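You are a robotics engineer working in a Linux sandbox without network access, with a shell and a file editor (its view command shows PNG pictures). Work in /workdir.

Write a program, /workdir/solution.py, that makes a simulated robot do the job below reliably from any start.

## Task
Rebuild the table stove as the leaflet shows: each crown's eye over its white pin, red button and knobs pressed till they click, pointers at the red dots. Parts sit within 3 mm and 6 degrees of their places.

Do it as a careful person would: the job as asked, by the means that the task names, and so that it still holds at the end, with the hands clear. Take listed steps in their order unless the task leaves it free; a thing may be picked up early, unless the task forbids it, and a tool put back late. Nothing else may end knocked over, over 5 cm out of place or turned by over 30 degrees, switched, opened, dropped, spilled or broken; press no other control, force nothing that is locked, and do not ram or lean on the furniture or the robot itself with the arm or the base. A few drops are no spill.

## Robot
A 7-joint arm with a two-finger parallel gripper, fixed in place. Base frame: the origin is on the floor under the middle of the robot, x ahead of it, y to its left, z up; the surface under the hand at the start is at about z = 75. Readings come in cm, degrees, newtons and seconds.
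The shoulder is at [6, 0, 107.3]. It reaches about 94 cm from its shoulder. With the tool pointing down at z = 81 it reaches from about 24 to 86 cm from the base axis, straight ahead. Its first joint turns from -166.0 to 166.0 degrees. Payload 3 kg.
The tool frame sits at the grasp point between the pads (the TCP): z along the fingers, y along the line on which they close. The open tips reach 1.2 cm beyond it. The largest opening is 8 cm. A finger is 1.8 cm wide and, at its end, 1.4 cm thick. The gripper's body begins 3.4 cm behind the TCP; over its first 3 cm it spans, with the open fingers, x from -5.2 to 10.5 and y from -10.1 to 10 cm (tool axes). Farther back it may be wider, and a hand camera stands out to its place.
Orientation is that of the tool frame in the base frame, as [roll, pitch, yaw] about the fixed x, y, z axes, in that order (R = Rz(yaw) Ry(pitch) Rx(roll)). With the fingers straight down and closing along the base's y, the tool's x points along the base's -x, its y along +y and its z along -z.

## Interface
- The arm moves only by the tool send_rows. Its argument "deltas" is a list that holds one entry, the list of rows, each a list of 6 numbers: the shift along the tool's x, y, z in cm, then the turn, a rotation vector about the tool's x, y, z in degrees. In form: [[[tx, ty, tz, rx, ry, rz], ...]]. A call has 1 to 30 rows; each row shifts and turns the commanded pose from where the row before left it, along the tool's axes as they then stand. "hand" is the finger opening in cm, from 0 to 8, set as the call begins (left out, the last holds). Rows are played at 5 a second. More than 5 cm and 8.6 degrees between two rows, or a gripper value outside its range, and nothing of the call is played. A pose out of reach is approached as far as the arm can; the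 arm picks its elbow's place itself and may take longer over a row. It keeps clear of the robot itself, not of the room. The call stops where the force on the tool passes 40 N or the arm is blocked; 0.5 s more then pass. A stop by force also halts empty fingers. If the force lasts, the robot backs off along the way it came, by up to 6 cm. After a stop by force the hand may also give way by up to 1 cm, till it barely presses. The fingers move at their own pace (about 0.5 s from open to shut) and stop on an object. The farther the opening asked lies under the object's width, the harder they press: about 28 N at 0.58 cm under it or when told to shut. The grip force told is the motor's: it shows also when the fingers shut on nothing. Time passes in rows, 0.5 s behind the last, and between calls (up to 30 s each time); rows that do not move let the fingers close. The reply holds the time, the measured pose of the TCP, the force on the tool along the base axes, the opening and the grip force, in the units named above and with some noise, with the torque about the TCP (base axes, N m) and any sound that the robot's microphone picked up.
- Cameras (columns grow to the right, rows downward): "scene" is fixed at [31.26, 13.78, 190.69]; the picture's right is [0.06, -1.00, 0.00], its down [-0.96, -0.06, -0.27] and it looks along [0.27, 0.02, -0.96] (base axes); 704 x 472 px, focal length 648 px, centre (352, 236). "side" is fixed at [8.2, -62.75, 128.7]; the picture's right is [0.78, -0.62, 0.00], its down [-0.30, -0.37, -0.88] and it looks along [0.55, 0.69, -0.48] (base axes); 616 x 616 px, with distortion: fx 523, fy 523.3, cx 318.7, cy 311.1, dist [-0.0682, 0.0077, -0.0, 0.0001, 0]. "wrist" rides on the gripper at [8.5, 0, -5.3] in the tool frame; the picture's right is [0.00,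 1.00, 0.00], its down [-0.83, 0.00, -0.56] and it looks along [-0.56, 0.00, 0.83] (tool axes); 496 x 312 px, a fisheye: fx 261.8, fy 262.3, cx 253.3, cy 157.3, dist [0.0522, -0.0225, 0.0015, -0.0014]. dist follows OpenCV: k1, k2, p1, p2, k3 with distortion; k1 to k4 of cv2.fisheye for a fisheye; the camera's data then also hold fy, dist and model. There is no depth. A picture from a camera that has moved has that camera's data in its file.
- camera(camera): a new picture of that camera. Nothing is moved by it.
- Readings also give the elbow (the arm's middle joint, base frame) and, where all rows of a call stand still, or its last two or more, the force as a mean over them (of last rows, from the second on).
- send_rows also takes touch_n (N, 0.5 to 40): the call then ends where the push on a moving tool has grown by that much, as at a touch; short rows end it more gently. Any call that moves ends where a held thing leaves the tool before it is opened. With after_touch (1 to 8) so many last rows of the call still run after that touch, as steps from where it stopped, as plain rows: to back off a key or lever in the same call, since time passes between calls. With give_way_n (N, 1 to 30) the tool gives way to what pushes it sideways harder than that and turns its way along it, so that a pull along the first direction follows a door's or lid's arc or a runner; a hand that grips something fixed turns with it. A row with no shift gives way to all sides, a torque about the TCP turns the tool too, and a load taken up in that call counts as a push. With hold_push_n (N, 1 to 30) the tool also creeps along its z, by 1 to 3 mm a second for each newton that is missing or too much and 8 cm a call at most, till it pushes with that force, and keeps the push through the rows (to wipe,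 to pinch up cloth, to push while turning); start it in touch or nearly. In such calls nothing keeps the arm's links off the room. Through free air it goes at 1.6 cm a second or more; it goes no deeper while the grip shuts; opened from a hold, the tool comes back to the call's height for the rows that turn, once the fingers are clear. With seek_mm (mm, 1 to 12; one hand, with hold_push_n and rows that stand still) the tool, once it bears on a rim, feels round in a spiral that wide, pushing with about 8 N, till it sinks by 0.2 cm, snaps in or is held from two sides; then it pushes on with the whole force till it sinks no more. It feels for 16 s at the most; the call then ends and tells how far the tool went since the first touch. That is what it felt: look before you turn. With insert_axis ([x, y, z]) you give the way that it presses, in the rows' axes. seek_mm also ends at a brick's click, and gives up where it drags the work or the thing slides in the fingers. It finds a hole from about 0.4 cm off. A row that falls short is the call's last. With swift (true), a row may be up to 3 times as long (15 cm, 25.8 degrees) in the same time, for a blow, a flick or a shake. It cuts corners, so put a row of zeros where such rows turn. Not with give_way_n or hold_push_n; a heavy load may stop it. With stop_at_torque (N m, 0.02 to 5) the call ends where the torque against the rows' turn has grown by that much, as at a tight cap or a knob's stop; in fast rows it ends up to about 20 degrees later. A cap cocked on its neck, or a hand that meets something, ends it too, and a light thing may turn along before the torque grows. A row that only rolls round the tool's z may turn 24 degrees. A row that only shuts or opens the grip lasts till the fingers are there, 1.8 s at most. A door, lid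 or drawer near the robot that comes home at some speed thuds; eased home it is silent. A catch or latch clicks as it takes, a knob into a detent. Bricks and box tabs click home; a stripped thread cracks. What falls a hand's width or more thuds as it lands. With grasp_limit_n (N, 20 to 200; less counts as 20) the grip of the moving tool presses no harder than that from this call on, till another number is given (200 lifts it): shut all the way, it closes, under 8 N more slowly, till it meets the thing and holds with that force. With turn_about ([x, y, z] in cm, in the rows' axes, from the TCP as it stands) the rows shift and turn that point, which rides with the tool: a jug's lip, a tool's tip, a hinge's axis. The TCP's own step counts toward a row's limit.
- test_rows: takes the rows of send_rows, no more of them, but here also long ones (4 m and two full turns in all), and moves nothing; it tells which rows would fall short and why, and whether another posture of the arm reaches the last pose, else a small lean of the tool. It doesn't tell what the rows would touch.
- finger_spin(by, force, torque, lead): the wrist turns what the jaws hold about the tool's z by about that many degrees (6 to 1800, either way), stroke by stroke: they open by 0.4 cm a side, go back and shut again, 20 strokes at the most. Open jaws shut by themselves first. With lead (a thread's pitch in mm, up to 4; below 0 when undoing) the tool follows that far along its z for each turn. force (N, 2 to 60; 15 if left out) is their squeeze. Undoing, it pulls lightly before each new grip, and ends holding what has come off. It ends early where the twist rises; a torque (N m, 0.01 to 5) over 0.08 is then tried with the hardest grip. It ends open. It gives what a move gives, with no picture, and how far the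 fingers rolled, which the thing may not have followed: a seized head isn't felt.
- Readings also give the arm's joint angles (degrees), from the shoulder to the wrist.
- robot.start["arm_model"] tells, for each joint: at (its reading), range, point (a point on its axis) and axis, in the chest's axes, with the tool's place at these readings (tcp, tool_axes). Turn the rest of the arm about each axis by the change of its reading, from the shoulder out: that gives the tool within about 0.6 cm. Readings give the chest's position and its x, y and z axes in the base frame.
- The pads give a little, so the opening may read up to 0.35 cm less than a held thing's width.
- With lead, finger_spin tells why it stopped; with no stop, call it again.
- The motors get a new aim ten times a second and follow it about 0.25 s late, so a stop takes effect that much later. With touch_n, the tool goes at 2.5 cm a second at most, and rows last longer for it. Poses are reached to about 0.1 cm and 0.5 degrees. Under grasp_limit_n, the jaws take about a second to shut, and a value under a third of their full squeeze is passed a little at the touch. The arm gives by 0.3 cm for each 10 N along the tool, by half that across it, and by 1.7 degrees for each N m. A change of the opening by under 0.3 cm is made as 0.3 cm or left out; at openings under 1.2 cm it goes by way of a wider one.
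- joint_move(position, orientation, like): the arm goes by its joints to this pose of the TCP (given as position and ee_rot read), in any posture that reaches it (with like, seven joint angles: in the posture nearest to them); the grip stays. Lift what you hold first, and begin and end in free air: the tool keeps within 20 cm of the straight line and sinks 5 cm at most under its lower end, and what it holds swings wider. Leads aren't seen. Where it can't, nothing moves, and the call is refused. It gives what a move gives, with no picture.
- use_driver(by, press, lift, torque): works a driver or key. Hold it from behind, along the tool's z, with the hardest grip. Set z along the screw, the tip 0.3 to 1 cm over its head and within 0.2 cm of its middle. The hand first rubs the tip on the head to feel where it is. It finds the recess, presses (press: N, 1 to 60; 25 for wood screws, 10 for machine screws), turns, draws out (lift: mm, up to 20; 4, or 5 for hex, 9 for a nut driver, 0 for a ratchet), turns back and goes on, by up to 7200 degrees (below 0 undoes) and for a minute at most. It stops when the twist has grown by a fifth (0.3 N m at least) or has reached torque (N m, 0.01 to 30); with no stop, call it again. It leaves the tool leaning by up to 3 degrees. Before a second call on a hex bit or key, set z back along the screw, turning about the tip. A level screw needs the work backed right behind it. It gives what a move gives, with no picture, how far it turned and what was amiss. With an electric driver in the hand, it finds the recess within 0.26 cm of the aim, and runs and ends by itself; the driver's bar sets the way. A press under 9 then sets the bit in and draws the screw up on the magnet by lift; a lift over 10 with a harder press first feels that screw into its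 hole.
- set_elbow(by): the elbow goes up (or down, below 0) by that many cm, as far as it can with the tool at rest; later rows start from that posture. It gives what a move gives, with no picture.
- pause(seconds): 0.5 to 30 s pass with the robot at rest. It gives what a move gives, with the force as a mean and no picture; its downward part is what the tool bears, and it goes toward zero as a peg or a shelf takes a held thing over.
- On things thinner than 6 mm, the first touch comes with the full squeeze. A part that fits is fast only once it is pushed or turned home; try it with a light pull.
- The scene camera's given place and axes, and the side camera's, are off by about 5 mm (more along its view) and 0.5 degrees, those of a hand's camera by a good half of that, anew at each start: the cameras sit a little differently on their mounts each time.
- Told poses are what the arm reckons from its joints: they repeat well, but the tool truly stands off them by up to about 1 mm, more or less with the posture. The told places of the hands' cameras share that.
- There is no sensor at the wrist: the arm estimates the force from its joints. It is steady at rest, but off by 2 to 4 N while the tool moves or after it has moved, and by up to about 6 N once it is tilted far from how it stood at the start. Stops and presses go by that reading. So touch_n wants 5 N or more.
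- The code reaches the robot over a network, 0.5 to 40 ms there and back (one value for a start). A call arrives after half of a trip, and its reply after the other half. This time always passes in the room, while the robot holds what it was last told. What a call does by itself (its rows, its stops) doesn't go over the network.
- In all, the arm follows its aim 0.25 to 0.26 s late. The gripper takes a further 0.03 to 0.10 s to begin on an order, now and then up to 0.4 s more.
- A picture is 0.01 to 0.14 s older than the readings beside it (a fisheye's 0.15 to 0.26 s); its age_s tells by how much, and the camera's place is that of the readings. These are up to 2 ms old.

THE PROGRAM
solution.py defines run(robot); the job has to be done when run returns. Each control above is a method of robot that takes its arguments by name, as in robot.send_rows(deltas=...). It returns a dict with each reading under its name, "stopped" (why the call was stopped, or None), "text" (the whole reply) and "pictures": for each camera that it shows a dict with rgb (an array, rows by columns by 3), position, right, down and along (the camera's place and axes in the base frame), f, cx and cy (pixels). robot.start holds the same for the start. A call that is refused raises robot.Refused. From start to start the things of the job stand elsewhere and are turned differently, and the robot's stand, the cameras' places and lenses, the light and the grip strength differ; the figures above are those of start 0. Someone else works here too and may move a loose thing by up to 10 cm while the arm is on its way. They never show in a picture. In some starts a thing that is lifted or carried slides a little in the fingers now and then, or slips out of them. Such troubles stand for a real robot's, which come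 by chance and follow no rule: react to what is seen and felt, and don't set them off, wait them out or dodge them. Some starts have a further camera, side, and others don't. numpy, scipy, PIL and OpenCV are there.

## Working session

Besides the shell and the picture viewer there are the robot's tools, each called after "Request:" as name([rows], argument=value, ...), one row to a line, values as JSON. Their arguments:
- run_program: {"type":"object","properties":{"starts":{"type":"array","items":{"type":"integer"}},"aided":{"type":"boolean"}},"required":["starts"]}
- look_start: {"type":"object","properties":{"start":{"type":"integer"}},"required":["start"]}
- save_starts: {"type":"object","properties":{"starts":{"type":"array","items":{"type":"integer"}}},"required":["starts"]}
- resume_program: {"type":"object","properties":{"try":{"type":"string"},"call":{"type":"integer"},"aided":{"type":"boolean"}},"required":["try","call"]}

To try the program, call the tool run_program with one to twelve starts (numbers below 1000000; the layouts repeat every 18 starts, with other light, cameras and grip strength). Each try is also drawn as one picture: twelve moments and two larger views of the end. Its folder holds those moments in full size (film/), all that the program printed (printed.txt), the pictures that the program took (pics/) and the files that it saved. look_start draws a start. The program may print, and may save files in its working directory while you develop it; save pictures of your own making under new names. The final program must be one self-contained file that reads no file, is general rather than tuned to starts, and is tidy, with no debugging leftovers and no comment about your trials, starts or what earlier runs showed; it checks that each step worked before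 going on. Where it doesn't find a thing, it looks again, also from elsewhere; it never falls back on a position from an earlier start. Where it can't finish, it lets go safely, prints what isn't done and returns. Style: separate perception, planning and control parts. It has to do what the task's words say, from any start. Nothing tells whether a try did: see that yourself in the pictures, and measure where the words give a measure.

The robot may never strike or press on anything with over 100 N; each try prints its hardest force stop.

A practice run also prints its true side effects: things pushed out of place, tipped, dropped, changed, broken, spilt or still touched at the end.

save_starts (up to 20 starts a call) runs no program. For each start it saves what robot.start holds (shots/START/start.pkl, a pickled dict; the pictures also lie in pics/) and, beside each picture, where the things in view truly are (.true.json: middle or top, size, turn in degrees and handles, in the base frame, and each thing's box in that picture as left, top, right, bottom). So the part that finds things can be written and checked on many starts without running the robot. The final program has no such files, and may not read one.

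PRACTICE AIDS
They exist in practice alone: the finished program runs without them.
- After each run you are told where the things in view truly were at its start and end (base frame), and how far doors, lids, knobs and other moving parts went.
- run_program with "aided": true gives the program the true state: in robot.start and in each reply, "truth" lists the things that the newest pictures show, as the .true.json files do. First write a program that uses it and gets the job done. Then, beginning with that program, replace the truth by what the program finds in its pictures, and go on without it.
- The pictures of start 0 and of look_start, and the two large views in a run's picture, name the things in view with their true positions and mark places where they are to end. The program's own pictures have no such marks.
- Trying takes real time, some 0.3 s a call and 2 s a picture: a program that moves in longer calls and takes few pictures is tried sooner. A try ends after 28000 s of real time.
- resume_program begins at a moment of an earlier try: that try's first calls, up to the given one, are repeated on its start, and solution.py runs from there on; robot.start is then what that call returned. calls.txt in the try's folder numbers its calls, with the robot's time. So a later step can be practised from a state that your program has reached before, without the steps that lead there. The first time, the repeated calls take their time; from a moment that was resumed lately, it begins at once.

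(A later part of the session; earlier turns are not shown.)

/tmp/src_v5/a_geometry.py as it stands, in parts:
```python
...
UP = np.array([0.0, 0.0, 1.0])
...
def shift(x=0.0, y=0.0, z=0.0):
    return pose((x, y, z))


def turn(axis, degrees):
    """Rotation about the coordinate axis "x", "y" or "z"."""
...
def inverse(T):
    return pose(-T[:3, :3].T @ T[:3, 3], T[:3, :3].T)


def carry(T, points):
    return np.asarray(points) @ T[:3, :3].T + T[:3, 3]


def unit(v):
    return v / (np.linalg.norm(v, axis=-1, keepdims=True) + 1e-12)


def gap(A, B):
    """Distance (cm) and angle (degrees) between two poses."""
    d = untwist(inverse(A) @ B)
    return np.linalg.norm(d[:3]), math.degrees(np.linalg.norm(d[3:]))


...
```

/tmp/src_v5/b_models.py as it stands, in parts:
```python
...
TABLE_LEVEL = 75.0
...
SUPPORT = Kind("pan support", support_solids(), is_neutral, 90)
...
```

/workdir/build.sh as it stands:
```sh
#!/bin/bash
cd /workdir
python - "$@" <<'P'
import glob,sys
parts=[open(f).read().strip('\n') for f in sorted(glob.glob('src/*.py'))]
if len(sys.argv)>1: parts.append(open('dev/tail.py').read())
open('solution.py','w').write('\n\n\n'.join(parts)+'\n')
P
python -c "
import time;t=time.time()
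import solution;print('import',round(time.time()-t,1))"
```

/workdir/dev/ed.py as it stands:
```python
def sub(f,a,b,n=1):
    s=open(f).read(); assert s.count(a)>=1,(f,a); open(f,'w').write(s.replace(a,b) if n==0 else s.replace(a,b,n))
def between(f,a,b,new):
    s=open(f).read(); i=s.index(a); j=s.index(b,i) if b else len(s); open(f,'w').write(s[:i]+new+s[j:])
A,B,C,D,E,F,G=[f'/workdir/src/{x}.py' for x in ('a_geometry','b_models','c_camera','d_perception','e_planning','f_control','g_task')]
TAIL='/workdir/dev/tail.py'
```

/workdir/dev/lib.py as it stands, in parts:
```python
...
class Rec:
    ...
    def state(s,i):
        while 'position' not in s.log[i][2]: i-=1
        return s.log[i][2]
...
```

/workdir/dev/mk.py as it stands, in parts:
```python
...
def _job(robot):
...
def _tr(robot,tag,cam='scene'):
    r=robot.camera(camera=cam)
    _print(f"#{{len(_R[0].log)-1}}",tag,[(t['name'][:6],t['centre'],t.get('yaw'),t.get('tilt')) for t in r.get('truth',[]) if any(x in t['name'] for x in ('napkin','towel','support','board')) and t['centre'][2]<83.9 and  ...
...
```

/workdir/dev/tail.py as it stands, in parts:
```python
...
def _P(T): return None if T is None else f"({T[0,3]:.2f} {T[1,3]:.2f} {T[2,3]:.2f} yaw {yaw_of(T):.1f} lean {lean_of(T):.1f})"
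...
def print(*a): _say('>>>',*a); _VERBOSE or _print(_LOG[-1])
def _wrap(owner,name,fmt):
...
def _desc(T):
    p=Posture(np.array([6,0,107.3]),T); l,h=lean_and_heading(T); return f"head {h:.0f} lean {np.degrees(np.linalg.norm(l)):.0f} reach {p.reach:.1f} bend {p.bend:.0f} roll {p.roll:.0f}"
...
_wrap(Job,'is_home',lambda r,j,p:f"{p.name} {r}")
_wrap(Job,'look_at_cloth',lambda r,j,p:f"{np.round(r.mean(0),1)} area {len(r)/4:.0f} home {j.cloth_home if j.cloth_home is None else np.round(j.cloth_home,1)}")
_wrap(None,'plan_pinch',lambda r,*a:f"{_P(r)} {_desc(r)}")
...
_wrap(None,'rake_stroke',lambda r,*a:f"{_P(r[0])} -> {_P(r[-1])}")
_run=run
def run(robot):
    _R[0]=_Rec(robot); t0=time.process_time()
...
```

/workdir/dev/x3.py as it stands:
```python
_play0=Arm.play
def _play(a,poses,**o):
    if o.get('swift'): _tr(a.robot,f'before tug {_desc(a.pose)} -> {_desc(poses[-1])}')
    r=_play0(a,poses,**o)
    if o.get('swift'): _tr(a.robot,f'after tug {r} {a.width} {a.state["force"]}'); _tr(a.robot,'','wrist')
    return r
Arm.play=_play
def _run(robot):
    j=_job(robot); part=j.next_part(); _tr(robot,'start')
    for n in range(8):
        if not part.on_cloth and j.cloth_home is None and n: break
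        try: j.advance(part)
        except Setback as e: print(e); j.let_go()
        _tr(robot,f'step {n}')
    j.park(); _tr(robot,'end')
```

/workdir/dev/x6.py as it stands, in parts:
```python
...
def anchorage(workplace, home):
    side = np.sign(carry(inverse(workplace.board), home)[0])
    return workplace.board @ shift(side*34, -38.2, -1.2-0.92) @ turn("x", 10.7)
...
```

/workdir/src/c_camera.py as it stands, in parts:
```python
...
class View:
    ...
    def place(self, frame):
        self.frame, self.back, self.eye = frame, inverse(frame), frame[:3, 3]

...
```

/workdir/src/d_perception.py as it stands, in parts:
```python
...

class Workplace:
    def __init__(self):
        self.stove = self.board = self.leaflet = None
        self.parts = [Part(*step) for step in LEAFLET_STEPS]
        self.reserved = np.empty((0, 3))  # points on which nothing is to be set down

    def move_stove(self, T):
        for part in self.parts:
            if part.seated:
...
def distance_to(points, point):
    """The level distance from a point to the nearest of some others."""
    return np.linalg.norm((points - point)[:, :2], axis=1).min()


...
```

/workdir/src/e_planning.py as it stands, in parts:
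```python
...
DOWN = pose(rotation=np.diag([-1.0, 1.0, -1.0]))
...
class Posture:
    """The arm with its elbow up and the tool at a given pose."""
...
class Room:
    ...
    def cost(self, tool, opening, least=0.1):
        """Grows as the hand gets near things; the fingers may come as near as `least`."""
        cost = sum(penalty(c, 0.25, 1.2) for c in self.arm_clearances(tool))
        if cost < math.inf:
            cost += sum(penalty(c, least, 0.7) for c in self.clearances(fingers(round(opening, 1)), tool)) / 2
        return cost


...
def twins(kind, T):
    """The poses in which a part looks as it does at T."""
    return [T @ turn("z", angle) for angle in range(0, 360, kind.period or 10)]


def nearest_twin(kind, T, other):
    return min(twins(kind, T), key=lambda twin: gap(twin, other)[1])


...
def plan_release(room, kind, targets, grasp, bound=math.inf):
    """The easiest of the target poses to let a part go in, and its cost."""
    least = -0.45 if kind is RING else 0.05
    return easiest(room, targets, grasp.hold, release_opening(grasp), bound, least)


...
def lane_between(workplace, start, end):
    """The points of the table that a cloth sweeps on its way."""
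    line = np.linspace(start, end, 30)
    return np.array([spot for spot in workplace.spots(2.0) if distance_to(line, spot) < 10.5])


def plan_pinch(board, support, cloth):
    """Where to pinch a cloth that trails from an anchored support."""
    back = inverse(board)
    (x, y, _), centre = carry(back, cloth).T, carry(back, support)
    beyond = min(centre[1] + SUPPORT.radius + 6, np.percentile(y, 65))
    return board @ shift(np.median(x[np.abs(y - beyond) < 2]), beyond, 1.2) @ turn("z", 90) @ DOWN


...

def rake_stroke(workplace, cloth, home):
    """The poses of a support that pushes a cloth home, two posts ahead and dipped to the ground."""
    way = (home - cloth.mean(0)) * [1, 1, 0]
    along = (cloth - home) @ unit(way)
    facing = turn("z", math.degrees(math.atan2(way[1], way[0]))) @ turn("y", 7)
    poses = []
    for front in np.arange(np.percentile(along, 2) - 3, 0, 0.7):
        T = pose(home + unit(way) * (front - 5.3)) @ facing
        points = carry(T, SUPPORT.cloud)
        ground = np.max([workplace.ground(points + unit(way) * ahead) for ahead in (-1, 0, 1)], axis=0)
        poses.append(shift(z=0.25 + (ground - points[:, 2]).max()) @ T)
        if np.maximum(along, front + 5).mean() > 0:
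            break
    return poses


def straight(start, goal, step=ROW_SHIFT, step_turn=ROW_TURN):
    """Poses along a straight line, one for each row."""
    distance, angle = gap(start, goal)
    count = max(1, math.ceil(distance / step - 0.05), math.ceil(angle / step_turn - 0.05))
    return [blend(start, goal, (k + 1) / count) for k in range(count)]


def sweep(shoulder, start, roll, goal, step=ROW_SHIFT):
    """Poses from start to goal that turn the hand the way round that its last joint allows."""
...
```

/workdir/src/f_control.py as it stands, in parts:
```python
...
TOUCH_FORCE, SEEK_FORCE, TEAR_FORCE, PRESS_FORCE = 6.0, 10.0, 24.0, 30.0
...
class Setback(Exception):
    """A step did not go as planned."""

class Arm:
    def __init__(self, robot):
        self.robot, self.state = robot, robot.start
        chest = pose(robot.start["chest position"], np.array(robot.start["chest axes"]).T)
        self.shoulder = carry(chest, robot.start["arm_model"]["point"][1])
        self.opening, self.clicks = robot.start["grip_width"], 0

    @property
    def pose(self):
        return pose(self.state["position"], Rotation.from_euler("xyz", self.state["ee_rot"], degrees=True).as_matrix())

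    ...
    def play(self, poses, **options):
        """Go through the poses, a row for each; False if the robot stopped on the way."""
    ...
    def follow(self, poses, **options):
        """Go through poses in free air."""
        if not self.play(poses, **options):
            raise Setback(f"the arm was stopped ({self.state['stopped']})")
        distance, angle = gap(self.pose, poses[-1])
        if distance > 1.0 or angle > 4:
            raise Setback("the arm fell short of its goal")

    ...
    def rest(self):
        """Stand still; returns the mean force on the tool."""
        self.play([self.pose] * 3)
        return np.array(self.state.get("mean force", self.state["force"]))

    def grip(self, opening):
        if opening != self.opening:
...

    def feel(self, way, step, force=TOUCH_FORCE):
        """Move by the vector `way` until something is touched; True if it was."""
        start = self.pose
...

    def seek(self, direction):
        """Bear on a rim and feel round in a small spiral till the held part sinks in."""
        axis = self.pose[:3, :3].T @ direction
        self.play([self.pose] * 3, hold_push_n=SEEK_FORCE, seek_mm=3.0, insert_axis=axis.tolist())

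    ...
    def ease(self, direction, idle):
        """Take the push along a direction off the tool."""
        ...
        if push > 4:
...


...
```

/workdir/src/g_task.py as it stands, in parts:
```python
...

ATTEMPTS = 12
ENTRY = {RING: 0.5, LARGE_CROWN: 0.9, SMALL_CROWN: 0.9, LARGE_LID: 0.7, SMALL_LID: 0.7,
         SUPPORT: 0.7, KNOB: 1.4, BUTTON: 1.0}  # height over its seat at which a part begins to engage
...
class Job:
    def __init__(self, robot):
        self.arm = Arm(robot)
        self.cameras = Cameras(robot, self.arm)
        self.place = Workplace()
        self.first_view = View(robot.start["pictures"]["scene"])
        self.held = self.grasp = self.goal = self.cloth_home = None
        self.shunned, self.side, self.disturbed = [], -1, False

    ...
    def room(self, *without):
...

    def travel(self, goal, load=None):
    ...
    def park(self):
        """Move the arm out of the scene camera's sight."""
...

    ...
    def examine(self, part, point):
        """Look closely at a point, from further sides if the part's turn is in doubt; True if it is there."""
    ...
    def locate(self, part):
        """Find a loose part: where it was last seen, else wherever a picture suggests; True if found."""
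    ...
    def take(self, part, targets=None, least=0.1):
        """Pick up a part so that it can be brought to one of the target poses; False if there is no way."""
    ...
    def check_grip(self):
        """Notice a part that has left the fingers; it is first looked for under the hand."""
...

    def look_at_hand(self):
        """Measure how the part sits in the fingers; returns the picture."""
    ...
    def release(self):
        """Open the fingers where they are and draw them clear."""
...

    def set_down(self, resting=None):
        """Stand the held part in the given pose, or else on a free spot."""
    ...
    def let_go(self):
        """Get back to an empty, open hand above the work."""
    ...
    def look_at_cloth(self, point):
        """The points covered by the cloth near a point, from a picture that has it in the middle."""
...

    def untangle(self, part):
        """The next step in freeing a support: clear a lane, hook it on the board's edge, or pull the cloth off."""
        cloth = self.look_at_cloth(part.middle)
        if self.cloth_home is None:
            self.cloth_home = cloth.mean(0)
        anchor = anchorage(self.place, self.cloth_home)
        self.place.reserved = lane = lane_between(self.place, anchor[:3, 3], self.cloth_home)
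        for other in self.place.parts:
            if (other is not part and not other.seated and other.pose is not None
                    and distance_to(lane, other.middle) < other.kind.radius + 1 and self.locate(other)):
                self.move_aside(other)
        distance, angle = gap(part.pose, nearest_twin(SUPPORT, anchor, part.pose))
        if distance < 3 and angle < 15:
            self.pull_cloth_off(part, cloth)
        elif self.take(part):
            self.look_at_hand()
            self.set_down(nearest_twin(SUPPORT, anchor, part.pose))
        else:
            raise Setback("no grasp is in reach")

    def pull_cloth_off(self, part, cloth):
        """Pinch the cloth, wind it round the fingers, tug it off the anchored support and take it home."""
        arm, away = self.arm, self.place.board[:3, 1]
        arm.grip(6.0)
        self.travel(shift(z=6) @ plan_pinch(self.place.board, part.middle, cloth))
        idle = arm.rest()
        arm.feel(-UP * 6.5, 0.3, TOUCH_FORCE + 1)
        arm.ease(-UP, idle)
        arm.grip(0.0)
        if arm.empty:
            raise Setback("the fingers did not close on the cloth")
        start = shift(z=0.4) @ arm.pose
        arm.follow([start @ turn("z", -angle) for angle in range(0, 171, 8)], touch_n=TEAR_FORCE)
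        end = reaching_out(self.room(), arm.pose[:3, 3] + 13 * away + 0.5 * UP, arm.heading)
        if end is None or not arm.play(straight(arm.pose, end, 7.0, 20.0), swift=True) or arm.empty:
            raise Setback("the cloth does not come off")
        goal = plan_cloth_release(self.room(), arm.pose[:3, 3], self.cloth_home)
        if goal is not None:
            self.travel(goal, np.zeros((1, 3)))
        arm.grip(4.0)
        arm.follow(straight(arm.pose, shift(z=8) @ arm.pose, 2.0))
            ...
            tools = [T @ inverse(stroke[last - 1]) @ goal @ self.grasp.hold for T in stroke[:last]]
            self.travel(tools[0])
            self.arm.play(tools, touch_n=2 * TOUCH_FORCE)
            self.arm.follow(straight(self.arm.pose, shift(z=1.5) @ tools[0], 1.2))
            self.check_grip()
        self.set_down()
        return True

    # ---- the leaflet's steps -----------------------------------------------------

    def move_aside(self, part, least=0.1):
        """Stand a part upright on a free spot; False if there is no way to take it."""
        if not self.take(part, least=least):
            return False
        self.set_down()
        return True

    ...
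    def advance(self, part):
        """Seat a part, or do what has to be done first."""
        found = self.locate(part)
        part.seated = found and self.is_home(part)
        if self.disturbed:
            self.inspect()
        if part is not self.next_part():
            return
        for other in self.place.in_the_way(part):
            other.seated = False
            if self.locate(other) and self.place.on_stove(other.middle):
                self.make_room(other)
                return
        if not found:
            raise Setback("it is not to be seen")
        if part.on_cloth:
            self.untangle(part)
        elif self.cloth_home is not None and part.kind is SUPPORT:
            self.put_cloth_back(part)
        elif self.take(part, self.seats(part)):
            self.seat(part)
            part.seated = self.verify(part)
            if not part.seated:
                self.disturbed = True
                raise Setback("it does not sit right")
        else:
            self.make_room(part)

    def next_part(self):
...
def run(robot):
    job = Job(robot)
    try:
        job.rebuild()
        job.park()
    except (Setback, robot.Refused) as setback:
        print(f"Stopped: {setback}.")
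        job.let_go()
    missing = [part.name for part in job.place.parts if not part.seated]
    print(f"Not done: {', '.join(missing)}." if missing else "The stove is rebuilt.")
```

View /workdir/v/a.png

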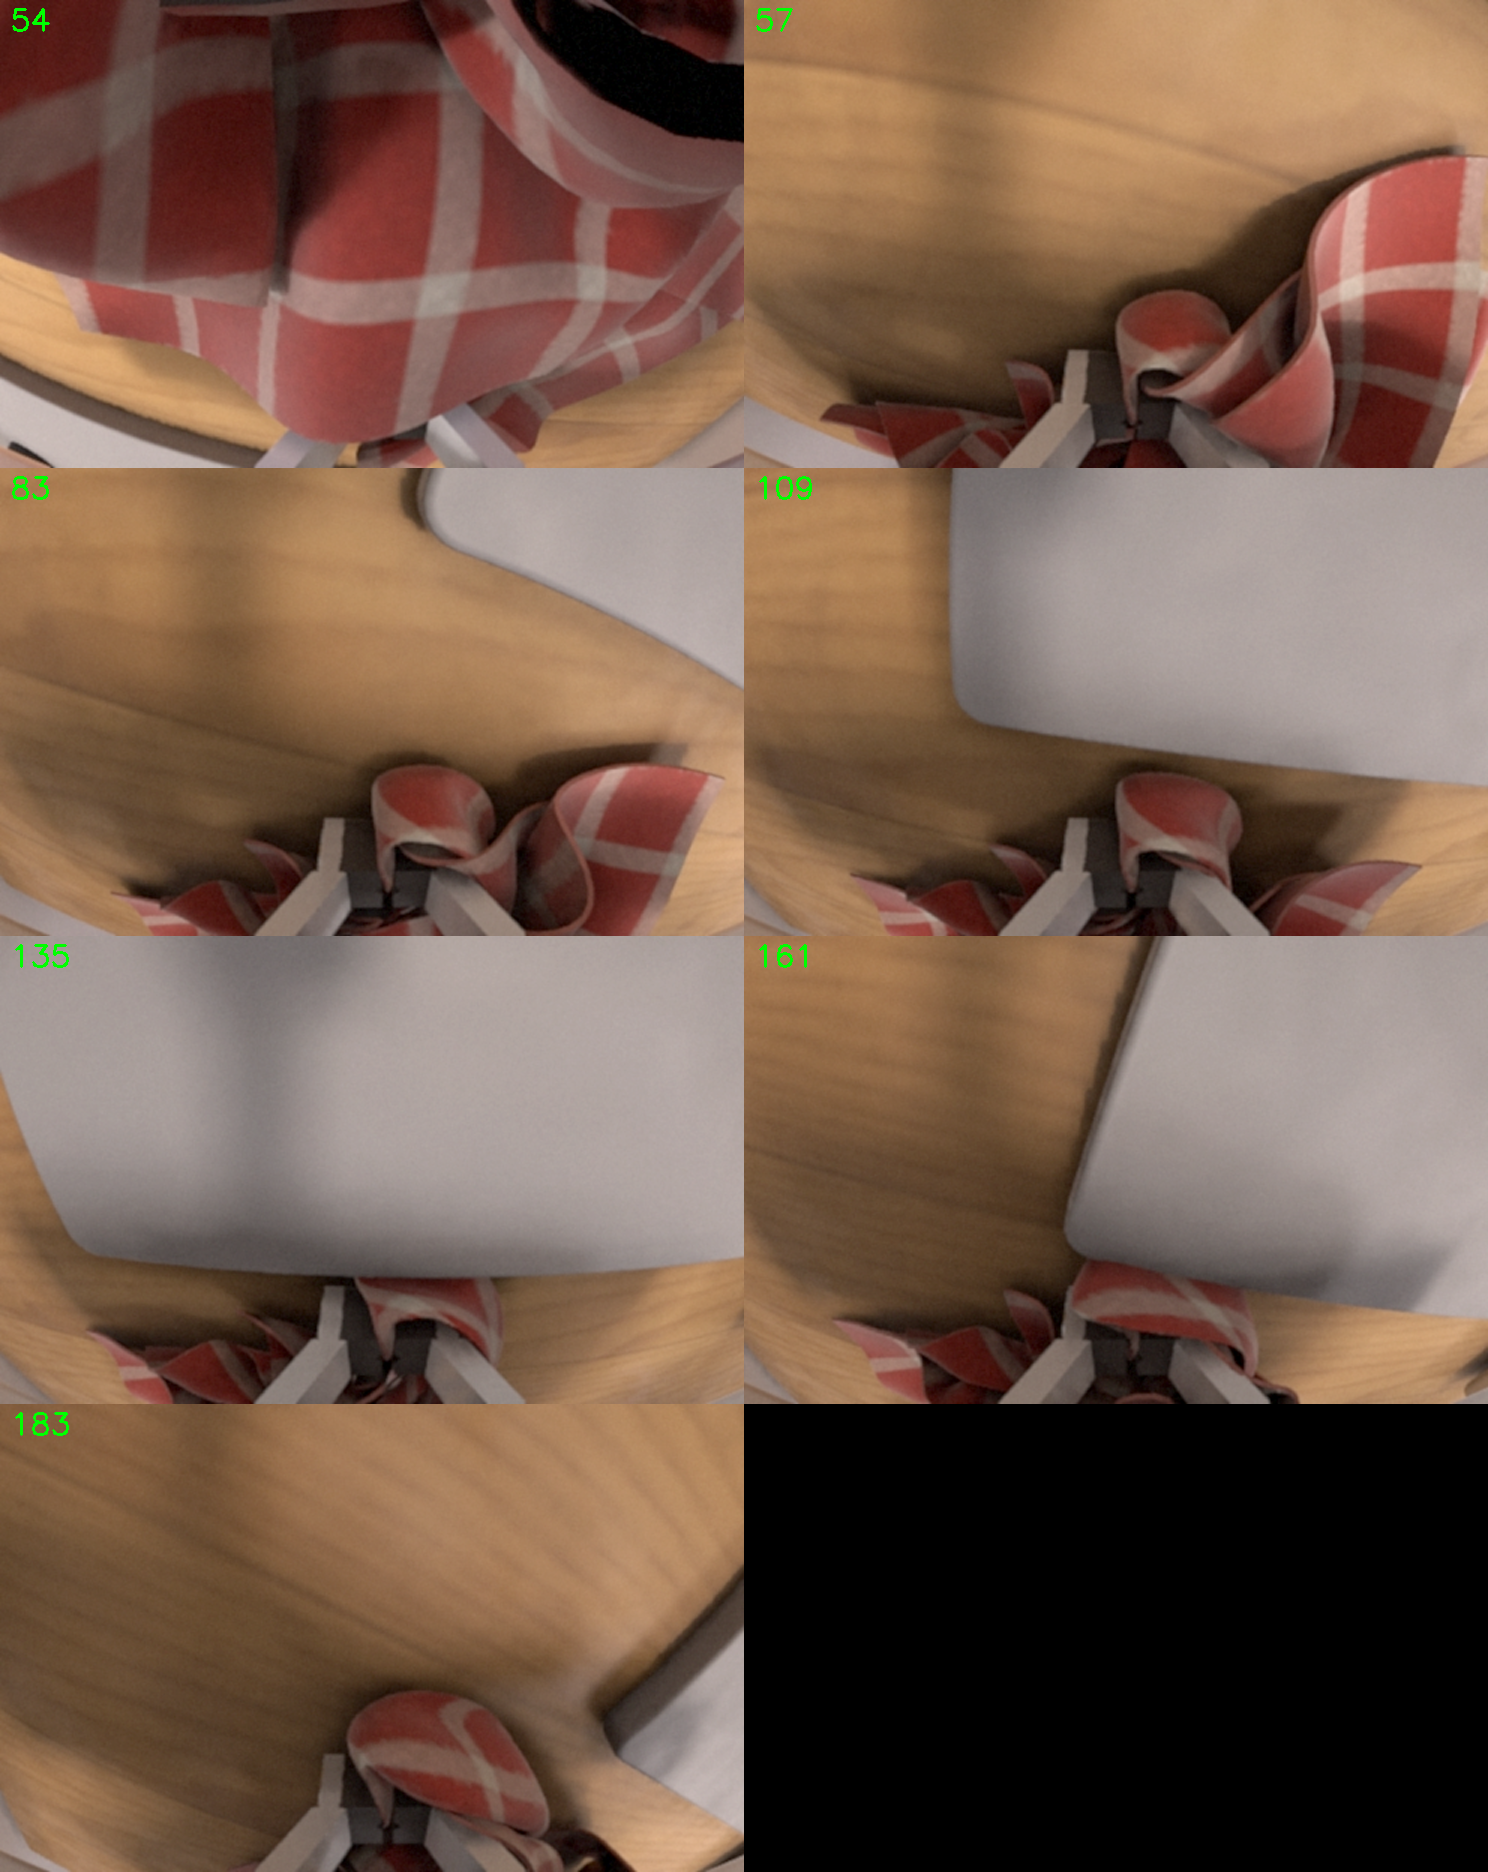

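View /workdir/runs/040_start7/film.png

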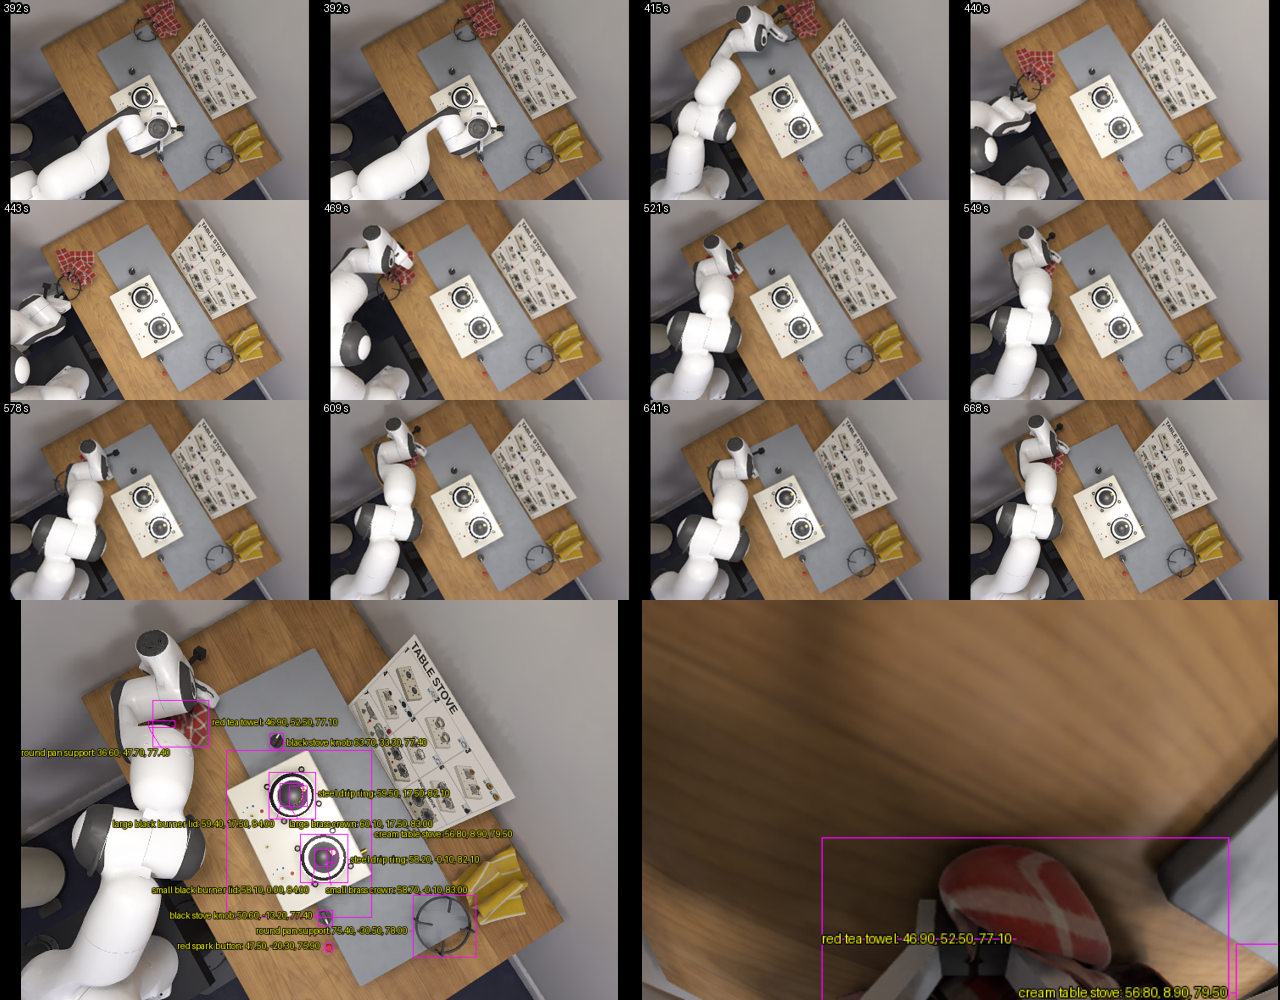

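```bash
cd /workdir && cp -r src /tmp/src_v6 && cat > /tmp/e1.py <<'P'
exec(open('/workdir/dev/ed.py').read())
between(E,'def plan_pinch(','def rake_stroke(','''def plan_pinch(board, anchor, cloth):
    """Where to pinch a cloth that trails from an anchored support, with room for the hand to turn."""
    back = inverse(board)
    (x, y, _), (beside, behind, _) = carry(back, cloth).T, carry(back, anchor[:3, 3])
    beyond = min(behind + SUPPORT.radius + 7, np.percentile(y, 70))
    outwards = np.sign(beside) * np.median(x[np.abs(y - beyond) < 2])
    return board @ shift(np.sign(beside) * max(outwards, abs(beside) - 0.5), beyond, 1.2) @ turn("z", 90) @ DOWN


def reaching_out(room, point):
    """The tool at a point with its camera on the far side, leaning outwards no more than it must."""
    bearing = math.degrees(math.atan2(point[1] - room.shoulder[1], point[0] - room.shoulder[0]))
    for lean in range(0, 61, 3):
        tool = pose(point) @ turn("z", bearing + 180) @ turn("y", lean) @ DOWN
        if Posture(room.shoulder, tool).cost + room.cost(tool, 0.0, -1) < math.inf:
            return tool
    return None


def plan_pull(room, pinch):
    """The poses, as far as they are in reach, of a pull that starts with a little slack."""
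    points = (pinch + far * room.board[:3, 1] + 0.4 * UP for far in np.arange(-2, 14, 0.4))
    return list(itertools.takewhile(lambda tool: tool is not None, (reaching_out(room, point) for point in points)))


def plan_cloth_release(room, start, home):
    """The tool's pose, on the way from a start to a cloth's home, that is nearest to that home."""
    points = ((x, y, TABLE_LEVEL + 4.5) for x, y, _ in np.linspace(home + 2 * unit(home - start), start, 40))
    return next((tool for tool in (reaching_out(room, point) for point in points) if tool is not None), None)


''')
sub(F,'''    def seek(self, direction):''','''    def tear(self, poses):
        """Pull through the poses, but only a short way against a resistance; False if that one stays."""
        idle, way = self.rest(), unit(poses[-1][:3, 3] - poses[0][:3, 3])

        def ahead():
            return [T for T in poses if (T[:3, 3] - self.pose[:3, 3]) @ way > 0.2]

        while ahead() and not self.play(ahead(), touch_n=SEEK_FORCE):
            self.play(ahead()[:11], touch_n=TEAR_FORCE)
            if (idle - self.rest()) @ way > TOUCH_FORCE + 1:
                self.play(straight(self.pose, pose(-1.5 * way) @ self.pose, 0.5))
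                return False
        return True

    def seek(self, direction):''')
sub(F,'''class Arm:''','''class Impasse(Exception):
    """The job can't be finished."""


class Arm:''')
sub(D,'''class Workplace:''','''class Cloth:
    """A cloth that is caught on a pan support: where it belongs and where it was last."""

    def __init__(self, home):
        self.home = self.middle = home
        self.pulls = 0


class Workplace:''')
sub(G,'self.held = self.grasp = self.goal = self.cloth_home = None','self.held = self.grasp = self.goal = self.cloth = None')
between(G,'    def untangle(self, part):','    # ---- the leaflet','''    def untangle(self, part):
        """The next step in freeing a support: clear a lane, hook it on the board's edge, or pull the cloth off."""
        covered = self.look_at_cloth(part.middle)
        self.cloth = self.cloth or Cloth(covered.mean(0))
        if self.cloth.pulls == PULLS:
            self.rake(part, rake_stroke(self.place, covered, self.cloth.home))
            raise Impasse(f"a cloth is caught fast on the {part.name}")
        anchor = nearest_twin(SUPPORT, square := anchorage(self.place, self.cloth.home), part.pose)
        self.place.reserved = lane = lane_between(self.place, anchor[:3, 3], self.cloth.home)
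        for other in self.place.parts:
            if (other is not part and not other.seated and other.pose is not None
                    and distance_to(lane, other.middle) < other.kind.radius + 1 and self.locate(other)):
                self.move_aside(other)
        distance, angle = gap(part.pose, anchor)
        if distance < 2.5 and angle < 15:
            self.pinch_cloth(plan_pinch(self.place.board, square, covered))
            self.pull_cloth_off(part)
        elif self.take(part, twins(SUPPORT, anchor)) or self.take(part):
            self.look_at_hand()
            self.set_down(anchor)
        else:
            raise Setback("no grasp is in reach")

    def pinch_cloth(self, tool):
        self.arm.grip(6.0)
        self.travel(shift(z=6) @ tool)
        idle = self.arm.rest()
        self.arm.feel(-UP * 6.5, 0.3, TOUCH_FORCE + 1)
        self.arm.ease(-UP, idle)
        self.arm.grip(0.0)
        if self.arm.empty:
            raise Setback("the fingers did not close on the cloth")

    def pull_cloth_off(self, part):
        """Wind the pinched cloth round the fingers, pull it off the anchored support and take it home."""
        arm, pinch = self.arm, self.arm.pose[:3, 3]
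        pull = plan_pull(self.room(part), pinch)
        if len(pull) < 20:
            raise Setback("there is no room to pull the cloth")
        arm.follow(sweep(arm.shoulder, arm.pose, arm.roll, pull[0]), touch_n=TEAR_FORCE)
        if not arm.tear(pull):
            self.cloth.pulls += 1
            raise Setback("the cloth does not come off")
        if arm.empty:
            raise Setback("the cloth slipped out of the fingers")
        goal = plan_cloth_release(self.room(part), arm.pose[:3, 3], self.cloth.home)
        if goal is not None:
            self.travel(goal, np.zeros((1, 3)))
        self.cloth.middle = arm.pose[:3, 3]
        arm.grip(4.0)
        arm.follow(straight(arm.pose, shift(z=8) @ arm.pose, 2.0))
        if not self.examine(part, part.middle):
            part.pose = shift(*(self.cloth.middle - pinch)[:2]) @ part.pose

    def put_cloth_back(self, part):
        """Push the freed cloth the rest of its way home, with the support as a rake."""
        for _ in range(4):
            self.place.reserved = covered = self.look_at_cloth(self.cloth.middle)
            self.cloth.middle = covered.mean(0)
            if np.linalg.norm(self.cloth.middle - self.cloth.home) < 2.5:
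                break
            if not (self.locate(part) and self.rake(part, rake_stroke(self.place, covered, self.cloth.home))):
                break
        self.cloth = None

    def rake(self, part, stroke):
        """Take the support along a stroke and set it down, there if the cloth is on it; False if the arm can't."""
        for last in range(len(stroke), len(stroke) // 2, -2):
            if self.take(part, twins(SUPPORT, stroke[last - 1])):
                break
        else:
            return False
        self.look_at_hand()
        _, goal = plan_release(self.room(), SUPPORT, twins(SUPPORT, stroke[last - 1]), self.grasp)
        if goal is not None:
            tools = [T @ inverse(stroke[last - 1]) @ goal @ self.grasp.hold for T in stroke[:last]]
            self.travel(tools[0])
            self.arm.play(tools, touch_n=2 * TOUCH_FORCE)
            if part.on_cloth:
                self.release()
                return True
            self.arm.follow(straight(self.arm.pose, shift(z=1.5) @ tools[0], 1.2))
            self.check_grip()
        self.set_down()
        return True

''')
sub(G,'elif self.cloth_home is not None and part.kind is SUPPORT:','elif self.cloth and part.kind is SUPPORT:')
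sub(G,'ATTEMPTS = 12\n','ATTEMPTS, PULLS = 14, 3\n')
sub(G,'except (Setback, robot.Refused) as setback:','except (Setback, Impasse, robot.Refused) as setback:')
sub(TAIL,"home {j.cloth_home if j.cloth_home is None else np.round(j.cloth_home,1)}","home {j.cloth and np.round(j.cloth.home,1)}")
sub(TAIL,"_run=run\n","_wrap(None,'plan_pull',lambda r,*a:f\"{len(r)} {_P(r[0])} {_desc(r[0])} -> {_P(r[-1])} {_desc(r[-1])}\")\n_wrap(Arm,'tear',lambda r,a,p:f\"{r} {_P(a.pose)} w{a.width}\")\n_run=run\n")
open('/workdir/dev/x3.py','w').write('''
_play0=Arm.play
def _play(a,poses,**o):
    r=_play0(a,poses,**o)
    if o.get('touch_n') in (TEAR_FORCE,SEEK_FORCE): _print(f"   pull {o} {r} {a.state['position']} w{a.width} {a.state['force']}")
    return r
Arm.play=_play
def _run(robot):
    j=_job(robot); part=j.next_part(); _tr(robot,'start')
    for n in range(9):
        if not part.on_cloth and j.cloth is None and n: break
        try: j.advance(part)
        except Setback as e: print(e); j.let_go()
        except Impasse as e: print(e); j.let_go(); break
        _tr(robot,f'step {n}')
    j.park(); _tr(robot,'end')
''')
P
python /tmp/e1.py && python dev/mk.py dev/x3.py 029_start15@269 029_start2@386 029_start7@253
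```

```text
(no output)
```

Request:
resume_program(try="029_start15", call=269, aided=true)

```text
start 15: the program ran to its end; ended at 1204 s after 456 calls; force stops 0; side effects: none; picture: runs/041_start15/film.png
truly, at the start (base frame, cm): cream table stove middle [62.7, 21.0, 80.0], turned -90.0 degrees; steel drip ring middle [56.5, 56.0, 76.9], turned -90.0 degrees; large brass crown middle [77.4, 44.4, 77.2], turned -115.0 degrees; large black burner lid middle [68.2, 44.6, 76.9], turned -90.0 degrees; round pan support middle [73.5, 56.2, 78.5], turned -100.0 degrees; steel drip ring middle [48.5, -18.9, 76.6], turned -17.0 degrees; small brass crown middle [77.4, -2.4, 77.2], turned -65.0 degrees; small black burner lid middle [68.2, -2.6, 76.9], turned -90.0 degrees; round pan support middle [77.8, -22.6, 78.0], turned -68.0 degrees; black stove knob middle [60.5, 44.6, 77.4], turned -60.0 degrees; black stove knob middle [61.5, -9.2, 77.4], turned 6.0 degrees; red spark button middle [53.5, -4.9, 77.1], turned -132.0 degrees; grey stove board middle [65.7, 21.0, 75.6], turned -90.0 degrees
truly, at the end (base frame, cm): cream table stove middle [64.9, 21.0, 80.0], turned -87.0 degrees; steel drip ring middle [66.9, 29.8, 82.4], turned -158.0 degrees; large brass crown middle [67.4, 29.9, 83.2], turned -87.0 degrees; large black burner lid middle [66.9, 29.8, 84.3], turned -82.0 degrees; round pan support middle [66.8, 29.8, 84.0], turned 3.0 degrees; steel drip ring middle [67.7, 12.3, 82.4], turned 21.0 degrees; small brass crown middle [68.2, 12.3, 83.2], turned -88.0 degrees; small black burner lid middle [67.6, 12.2, 84.3], turned -138.0 degrees; round pan support middle [61.4, -14.8, 78.5], turned -90.0 degrees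; black stove knob middle [61.6, 44.4, 77.4], turned -57.0 degrees; black stove knob middle [39.3, -23.7, 76.2], turned 45.0 degrees; red spark button middle [39.0, 23.9, 75.9], turned -32.0 degrees
state 029_start15@269
#1 start [('round ', [77.8, -22.6, 78.0], -68.0, 7), ('grey s', [65.7, 21.0, 75.6], -90.0, 0)]
#89 step 0 [('round ', [53.0, -8.8, 78.0], -178.0, 7), ('yellow', [57.7, -19.9, 76.6], None, None), ('grey s', [65.7, 21.0, 75.6], -90.0, 0)]
   pull {'touch_n': 24.0} True [61.89, -21.03, 77.95] w0.23 [0.6, 0.1, -0.4]
   pull {'touch_n': 10.0} False [67.51, -20.99, 77.96] w0.23 [-6.8, 1.4, 0.4]
   pull {'touch_n': 24.0} True [72.08, -20.95, 78.14] w0.23 [-0.9, -0.4, 0.6]
   pull {'touch_n': 10.0} True [77.57, -20.89, 77.99] w0.23 [-1.1, -0.1, 0.8]
#130 step 1 [('round ', [68.5, -18.5, 78.0], -98.0, 7), ('yellow', [84.5, -24.5, 76.3], None, None), ('grey s', [65.7, 21.0, 75.6], -90.0, 0)]
#170 step 2 [('round ', [52.8, -8.5, 78.0], -91.0, 7), ('yellow', [68.6, -14.1, 76.7], None, None), ('grey s', [65.7, 21.0, 75.6], -90.0, 0)]
   pull {'touch_n': 24.0} True [65.6, -15.3, 78.08] w0.32 [1.2, 0.0, -0.5]
   pull {'touch_n': 10.0} False [68.92, -15.33, 77.98] w0.32 [-5.7, 2.7, 0.6]
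   pull {'touch_n': 24.0} True [73.42, -15.41, 78.11] w0.28 [-1.0, -1.4, -0.8]
   pull {'touch_n': 10.0} True [81.13, -15.32, 78.06] w0.28 [0.0, 1.3, -1.2]
#212 step 3 [('round ', [78.7, -19.5, 78.0], -82.0, 7), ('grey s', [67.3, 20.9, 75.6], -88.0, 0), ('yellow', [90.2, -20.7, 76.6], None, None)]
#258 step 4 [('round ', [55.5, -9.1, 78.0], -176.0, 7), ('yellow', [65.3, -19.5, 76.5], None, None), ('grey s', [67.3, 20.9, 75.6], -88.0, 0)]
   pull {'touch_n': 24.0} True [68.58, -21.54, 78.07] w0.3 [-1.4, -0.6, 2.7]
   pull {'touch_n': 10.0} False [71.79, -21.49, 78.19] w0.32 [-5.8, -1.2, 1.4]
   pull {'touch_n': 24.0} True [76.16, -21.23, 78.19] w0.32 [-3.0, -1.7, 2.2]
   pull {'touch_n': 10.0} False [81.21, -21.05, 78.18] w0.3 [-3.5, -1.3, 0.7]
   pull {'touch_n': 24.0} True [84.22, -20.76, 78.19] w0.3 [-0.4, -2.4, 0.7]
#302 step 5 [('round ', [57.7, -16.2, 78.0], -177.0, 7), ('yellow', [90.3, -22.2, 76.4], None, None), ('grey s', [68.0, 21.1, 75.6], -87.0, 0)]
#453 step 6 [('round ', [61.4, -14.8, 78.5], -90.0, 0), ('yellow', [91.3, -21.9, 76.2], None, None), ('grey s', [68.0, 21.1, 75.6], -87.0, 0)]
#456 end [('round ', [61.4, -14.8, 78.5], -90.0, 0)]
```

Request:
resume_program(try="029_start2", call=386, aided=true)

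```text
start 2: the program ran to its end; ended at 1245 s after 372 calls; force stops 1, the hardest at 40 N; side effects: linen napkin was pushed out of place; picture: runs/042_start2/film.png
truly, at the start (base frame, cm): cream table stove middle [67.7, 16.0, 80.0], turned -90.0 degrees; steel drip ring middle [61.5, 51.0, 76.9], turned -90.0 degrees; large brass crown middle [82.4, 39.4, 77.2], turned -115.0 degrees; large black burner lid middle [73.2, 39.6, 76.9], turned -90.0 degrees; round pan support middle [78.5, 51.2, 78.5], turned -100.0 degrees; steel drip ring middle [52.6, -18.4, 76.7], turned 143.0 degrees; small brass crown middle [81.7, -9.8, 77.2], turned 61.0 degrees; small black burner lid middle [73.2, -7.6, 76.9], turned -90.0 degrees; round pan support middle [83.8, -24.5, 78.0], turned 14.0 degrees; black stove knob middle [65.5, 39.6, 77.4], turned -60.0 degrees; black stove knob middle [65.5, -7.6, 77.4], turned -120.0 degrees; red spark button middle [63.9, -12.5, 77.1], turned 161.0 degrees
truly, at the end (base frame, cm): cream table stove middle [70.1, 16.3, 80.0], turned -87.0 degrees; steel drip ring middle [72.0, 25.4, 82.4], turned -167.0 degrees; large brass crown middle [72.5, 25.2, 83.2], turned -87.0 degrees; large black burner lid middle [71.8, 25.2, 84.3], turned -106.0 degrees; round pan support middle [71.9, 25.2, 84.0], turned 3.0 degrees; steel drip ring middle [72.8, 7.6, 82.4], turned 122.0 degrees; small brass crown middle [73.4, 7.7, 83.2], turned -87.0 degrees; small black burner lid middle [72.7, 7.7, 84.3], turned -159.0 degrees; round pan support middle [61.3, -18.1, 78.0], turned 78.0 degrees; black stove knob middle [66.6, 39.8, 77.4], turned -57.0 degrees; black stove knob middle [41.2, -28.5, 76.2],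 turned -75.0 degrees; red spark button middle [49.1, -37.6, 75.9], turned 39.0 degrees
state 029_start2@386
#1 start [('round ', [83.8, -24.5, 78.0], 14.0, 7), ('grey s', [70.7, 16.0, 75.6], -90.0, 0)]
#88 step 0 [('round ', [57.9, -13.8, 78.0], -87.0, 7), ('yellow', [59.2, -25.0, 77.0], None, None), ('grey s', [70.7, 16.0, 75.6], -90.0, 0)]
   pull {'touch_n': 24.0} True [60.36, -24.86, 78.06] w0.35 [-2.7, 0.7, 3.1]
   pull {'touch_n': 10.0} True [76.0, -24.65, 78.22] w0.35 [-4.3, -1.4, 1.1]
#126 step 1 [('round ', [87.4, -32.6, 77.4], 39.0, 0), ('grey s', [70.7, 16.0, 75.6], -90.0, 0), ('yellow', [94.3, -25.7, 77.2], None, None)]
#167 step 2 [('round ', [57.0, -12.9, 78.3], -96.0, 8), ('yellow', [54.1, -17.2, 76.8], None, None), ('grey s', [70.7, 16.0, 75.6], -90.0, 0)]
   pull {'touch_n': 24.0} True [54.61, -18.05, 78.36] w0.7 [-1.0, -0.7, 0.2]
   pull {'touch_n': 10.0} False [63.51, -18.08, 78.45] w0.75 [-4.5, -0.7, 0.2]
   pull {'touch_n': 24.0} True [67.65, -18.18, 78.51] w0.82 [-12.4, -1.3, 0.0]
#191 t918 >>> the cloth does not come off
#194 step 3 [('round ', [64.1, -24.3, 78.0], 58.0, 7), ('yellow', [67.2, -22.0, 77.3], None, None), ('grey s', [72.6, 16.5, 75.6], -87.0, 0)]
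#240 step 4 [('round ', [60.5, -14.0, 78.1], -92.0, 7), ('yellow', [56.8, -21.2, 76.9], None, None), ('grey s', [72.6, 16.5, 75.6], -87.0, 0)]
   pull {'touch_n': 24.0} True [57.61, -20.07, 78.09] w0.72 [0.3, 0.8, -0.1]
   pull {'touch_n': 10.0} True [73.33, -19.38, 78.14] w0.72 [-2.9, -0.3, 1.4]
#278 step 5 [('round ', [88.1, -30.2, 78.0], 71.0, 6), ('yellow', [93.9, -24.3, 76.9], None, None), ('grey s', [72.6, 16.5, 75.6], -87.0, 0)]
#317 step 6 [('round ', [60.8, -13.6, 78.0], 93.0, 7), ('yellow', [66.2, -7.2, 77.4], None, None), ('grey s', [72.6, 16.5, 75.6], -87.0, 0)]
#337 t1188 >>> the fingers did not close on the cloth
#340 step 7 [('round ', [60.8, -13.6, 78.0], 93.0, 7), ('yellow', [66.1, -7.3, 77.3], None, None), ('grey s', [72.6, 16.5, 75.6], -87.0, 0)]
   pull {'touch_n': 24.0} True [68.86, -12.59, 78.11] w0.15 [-0.3, -0.2, -0.8]
   pull {'touch_n': 10.0} False [73.18, -12.29, 78.08] w0.15 [-3.5, 2.4, 3.0]
   pull {'touch_n': 24.0} True [77.27, -12.29, 78.09] w0.15 [-18.9, 1.6, 3.3]
#366 t1235 >>> the cloth does not come off
#369 step 8 [('round ', [61.3, -18.1, 78.0], 78.0, 7), ('yellow', [69.9, -11.0, 77.3], None, None), ('grey s', [73.1, 16.5, 75.6], -87.0, 0)]
#372 end [('round ', [61.3, -18.1, 78.0], 78.0, 7)]
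```

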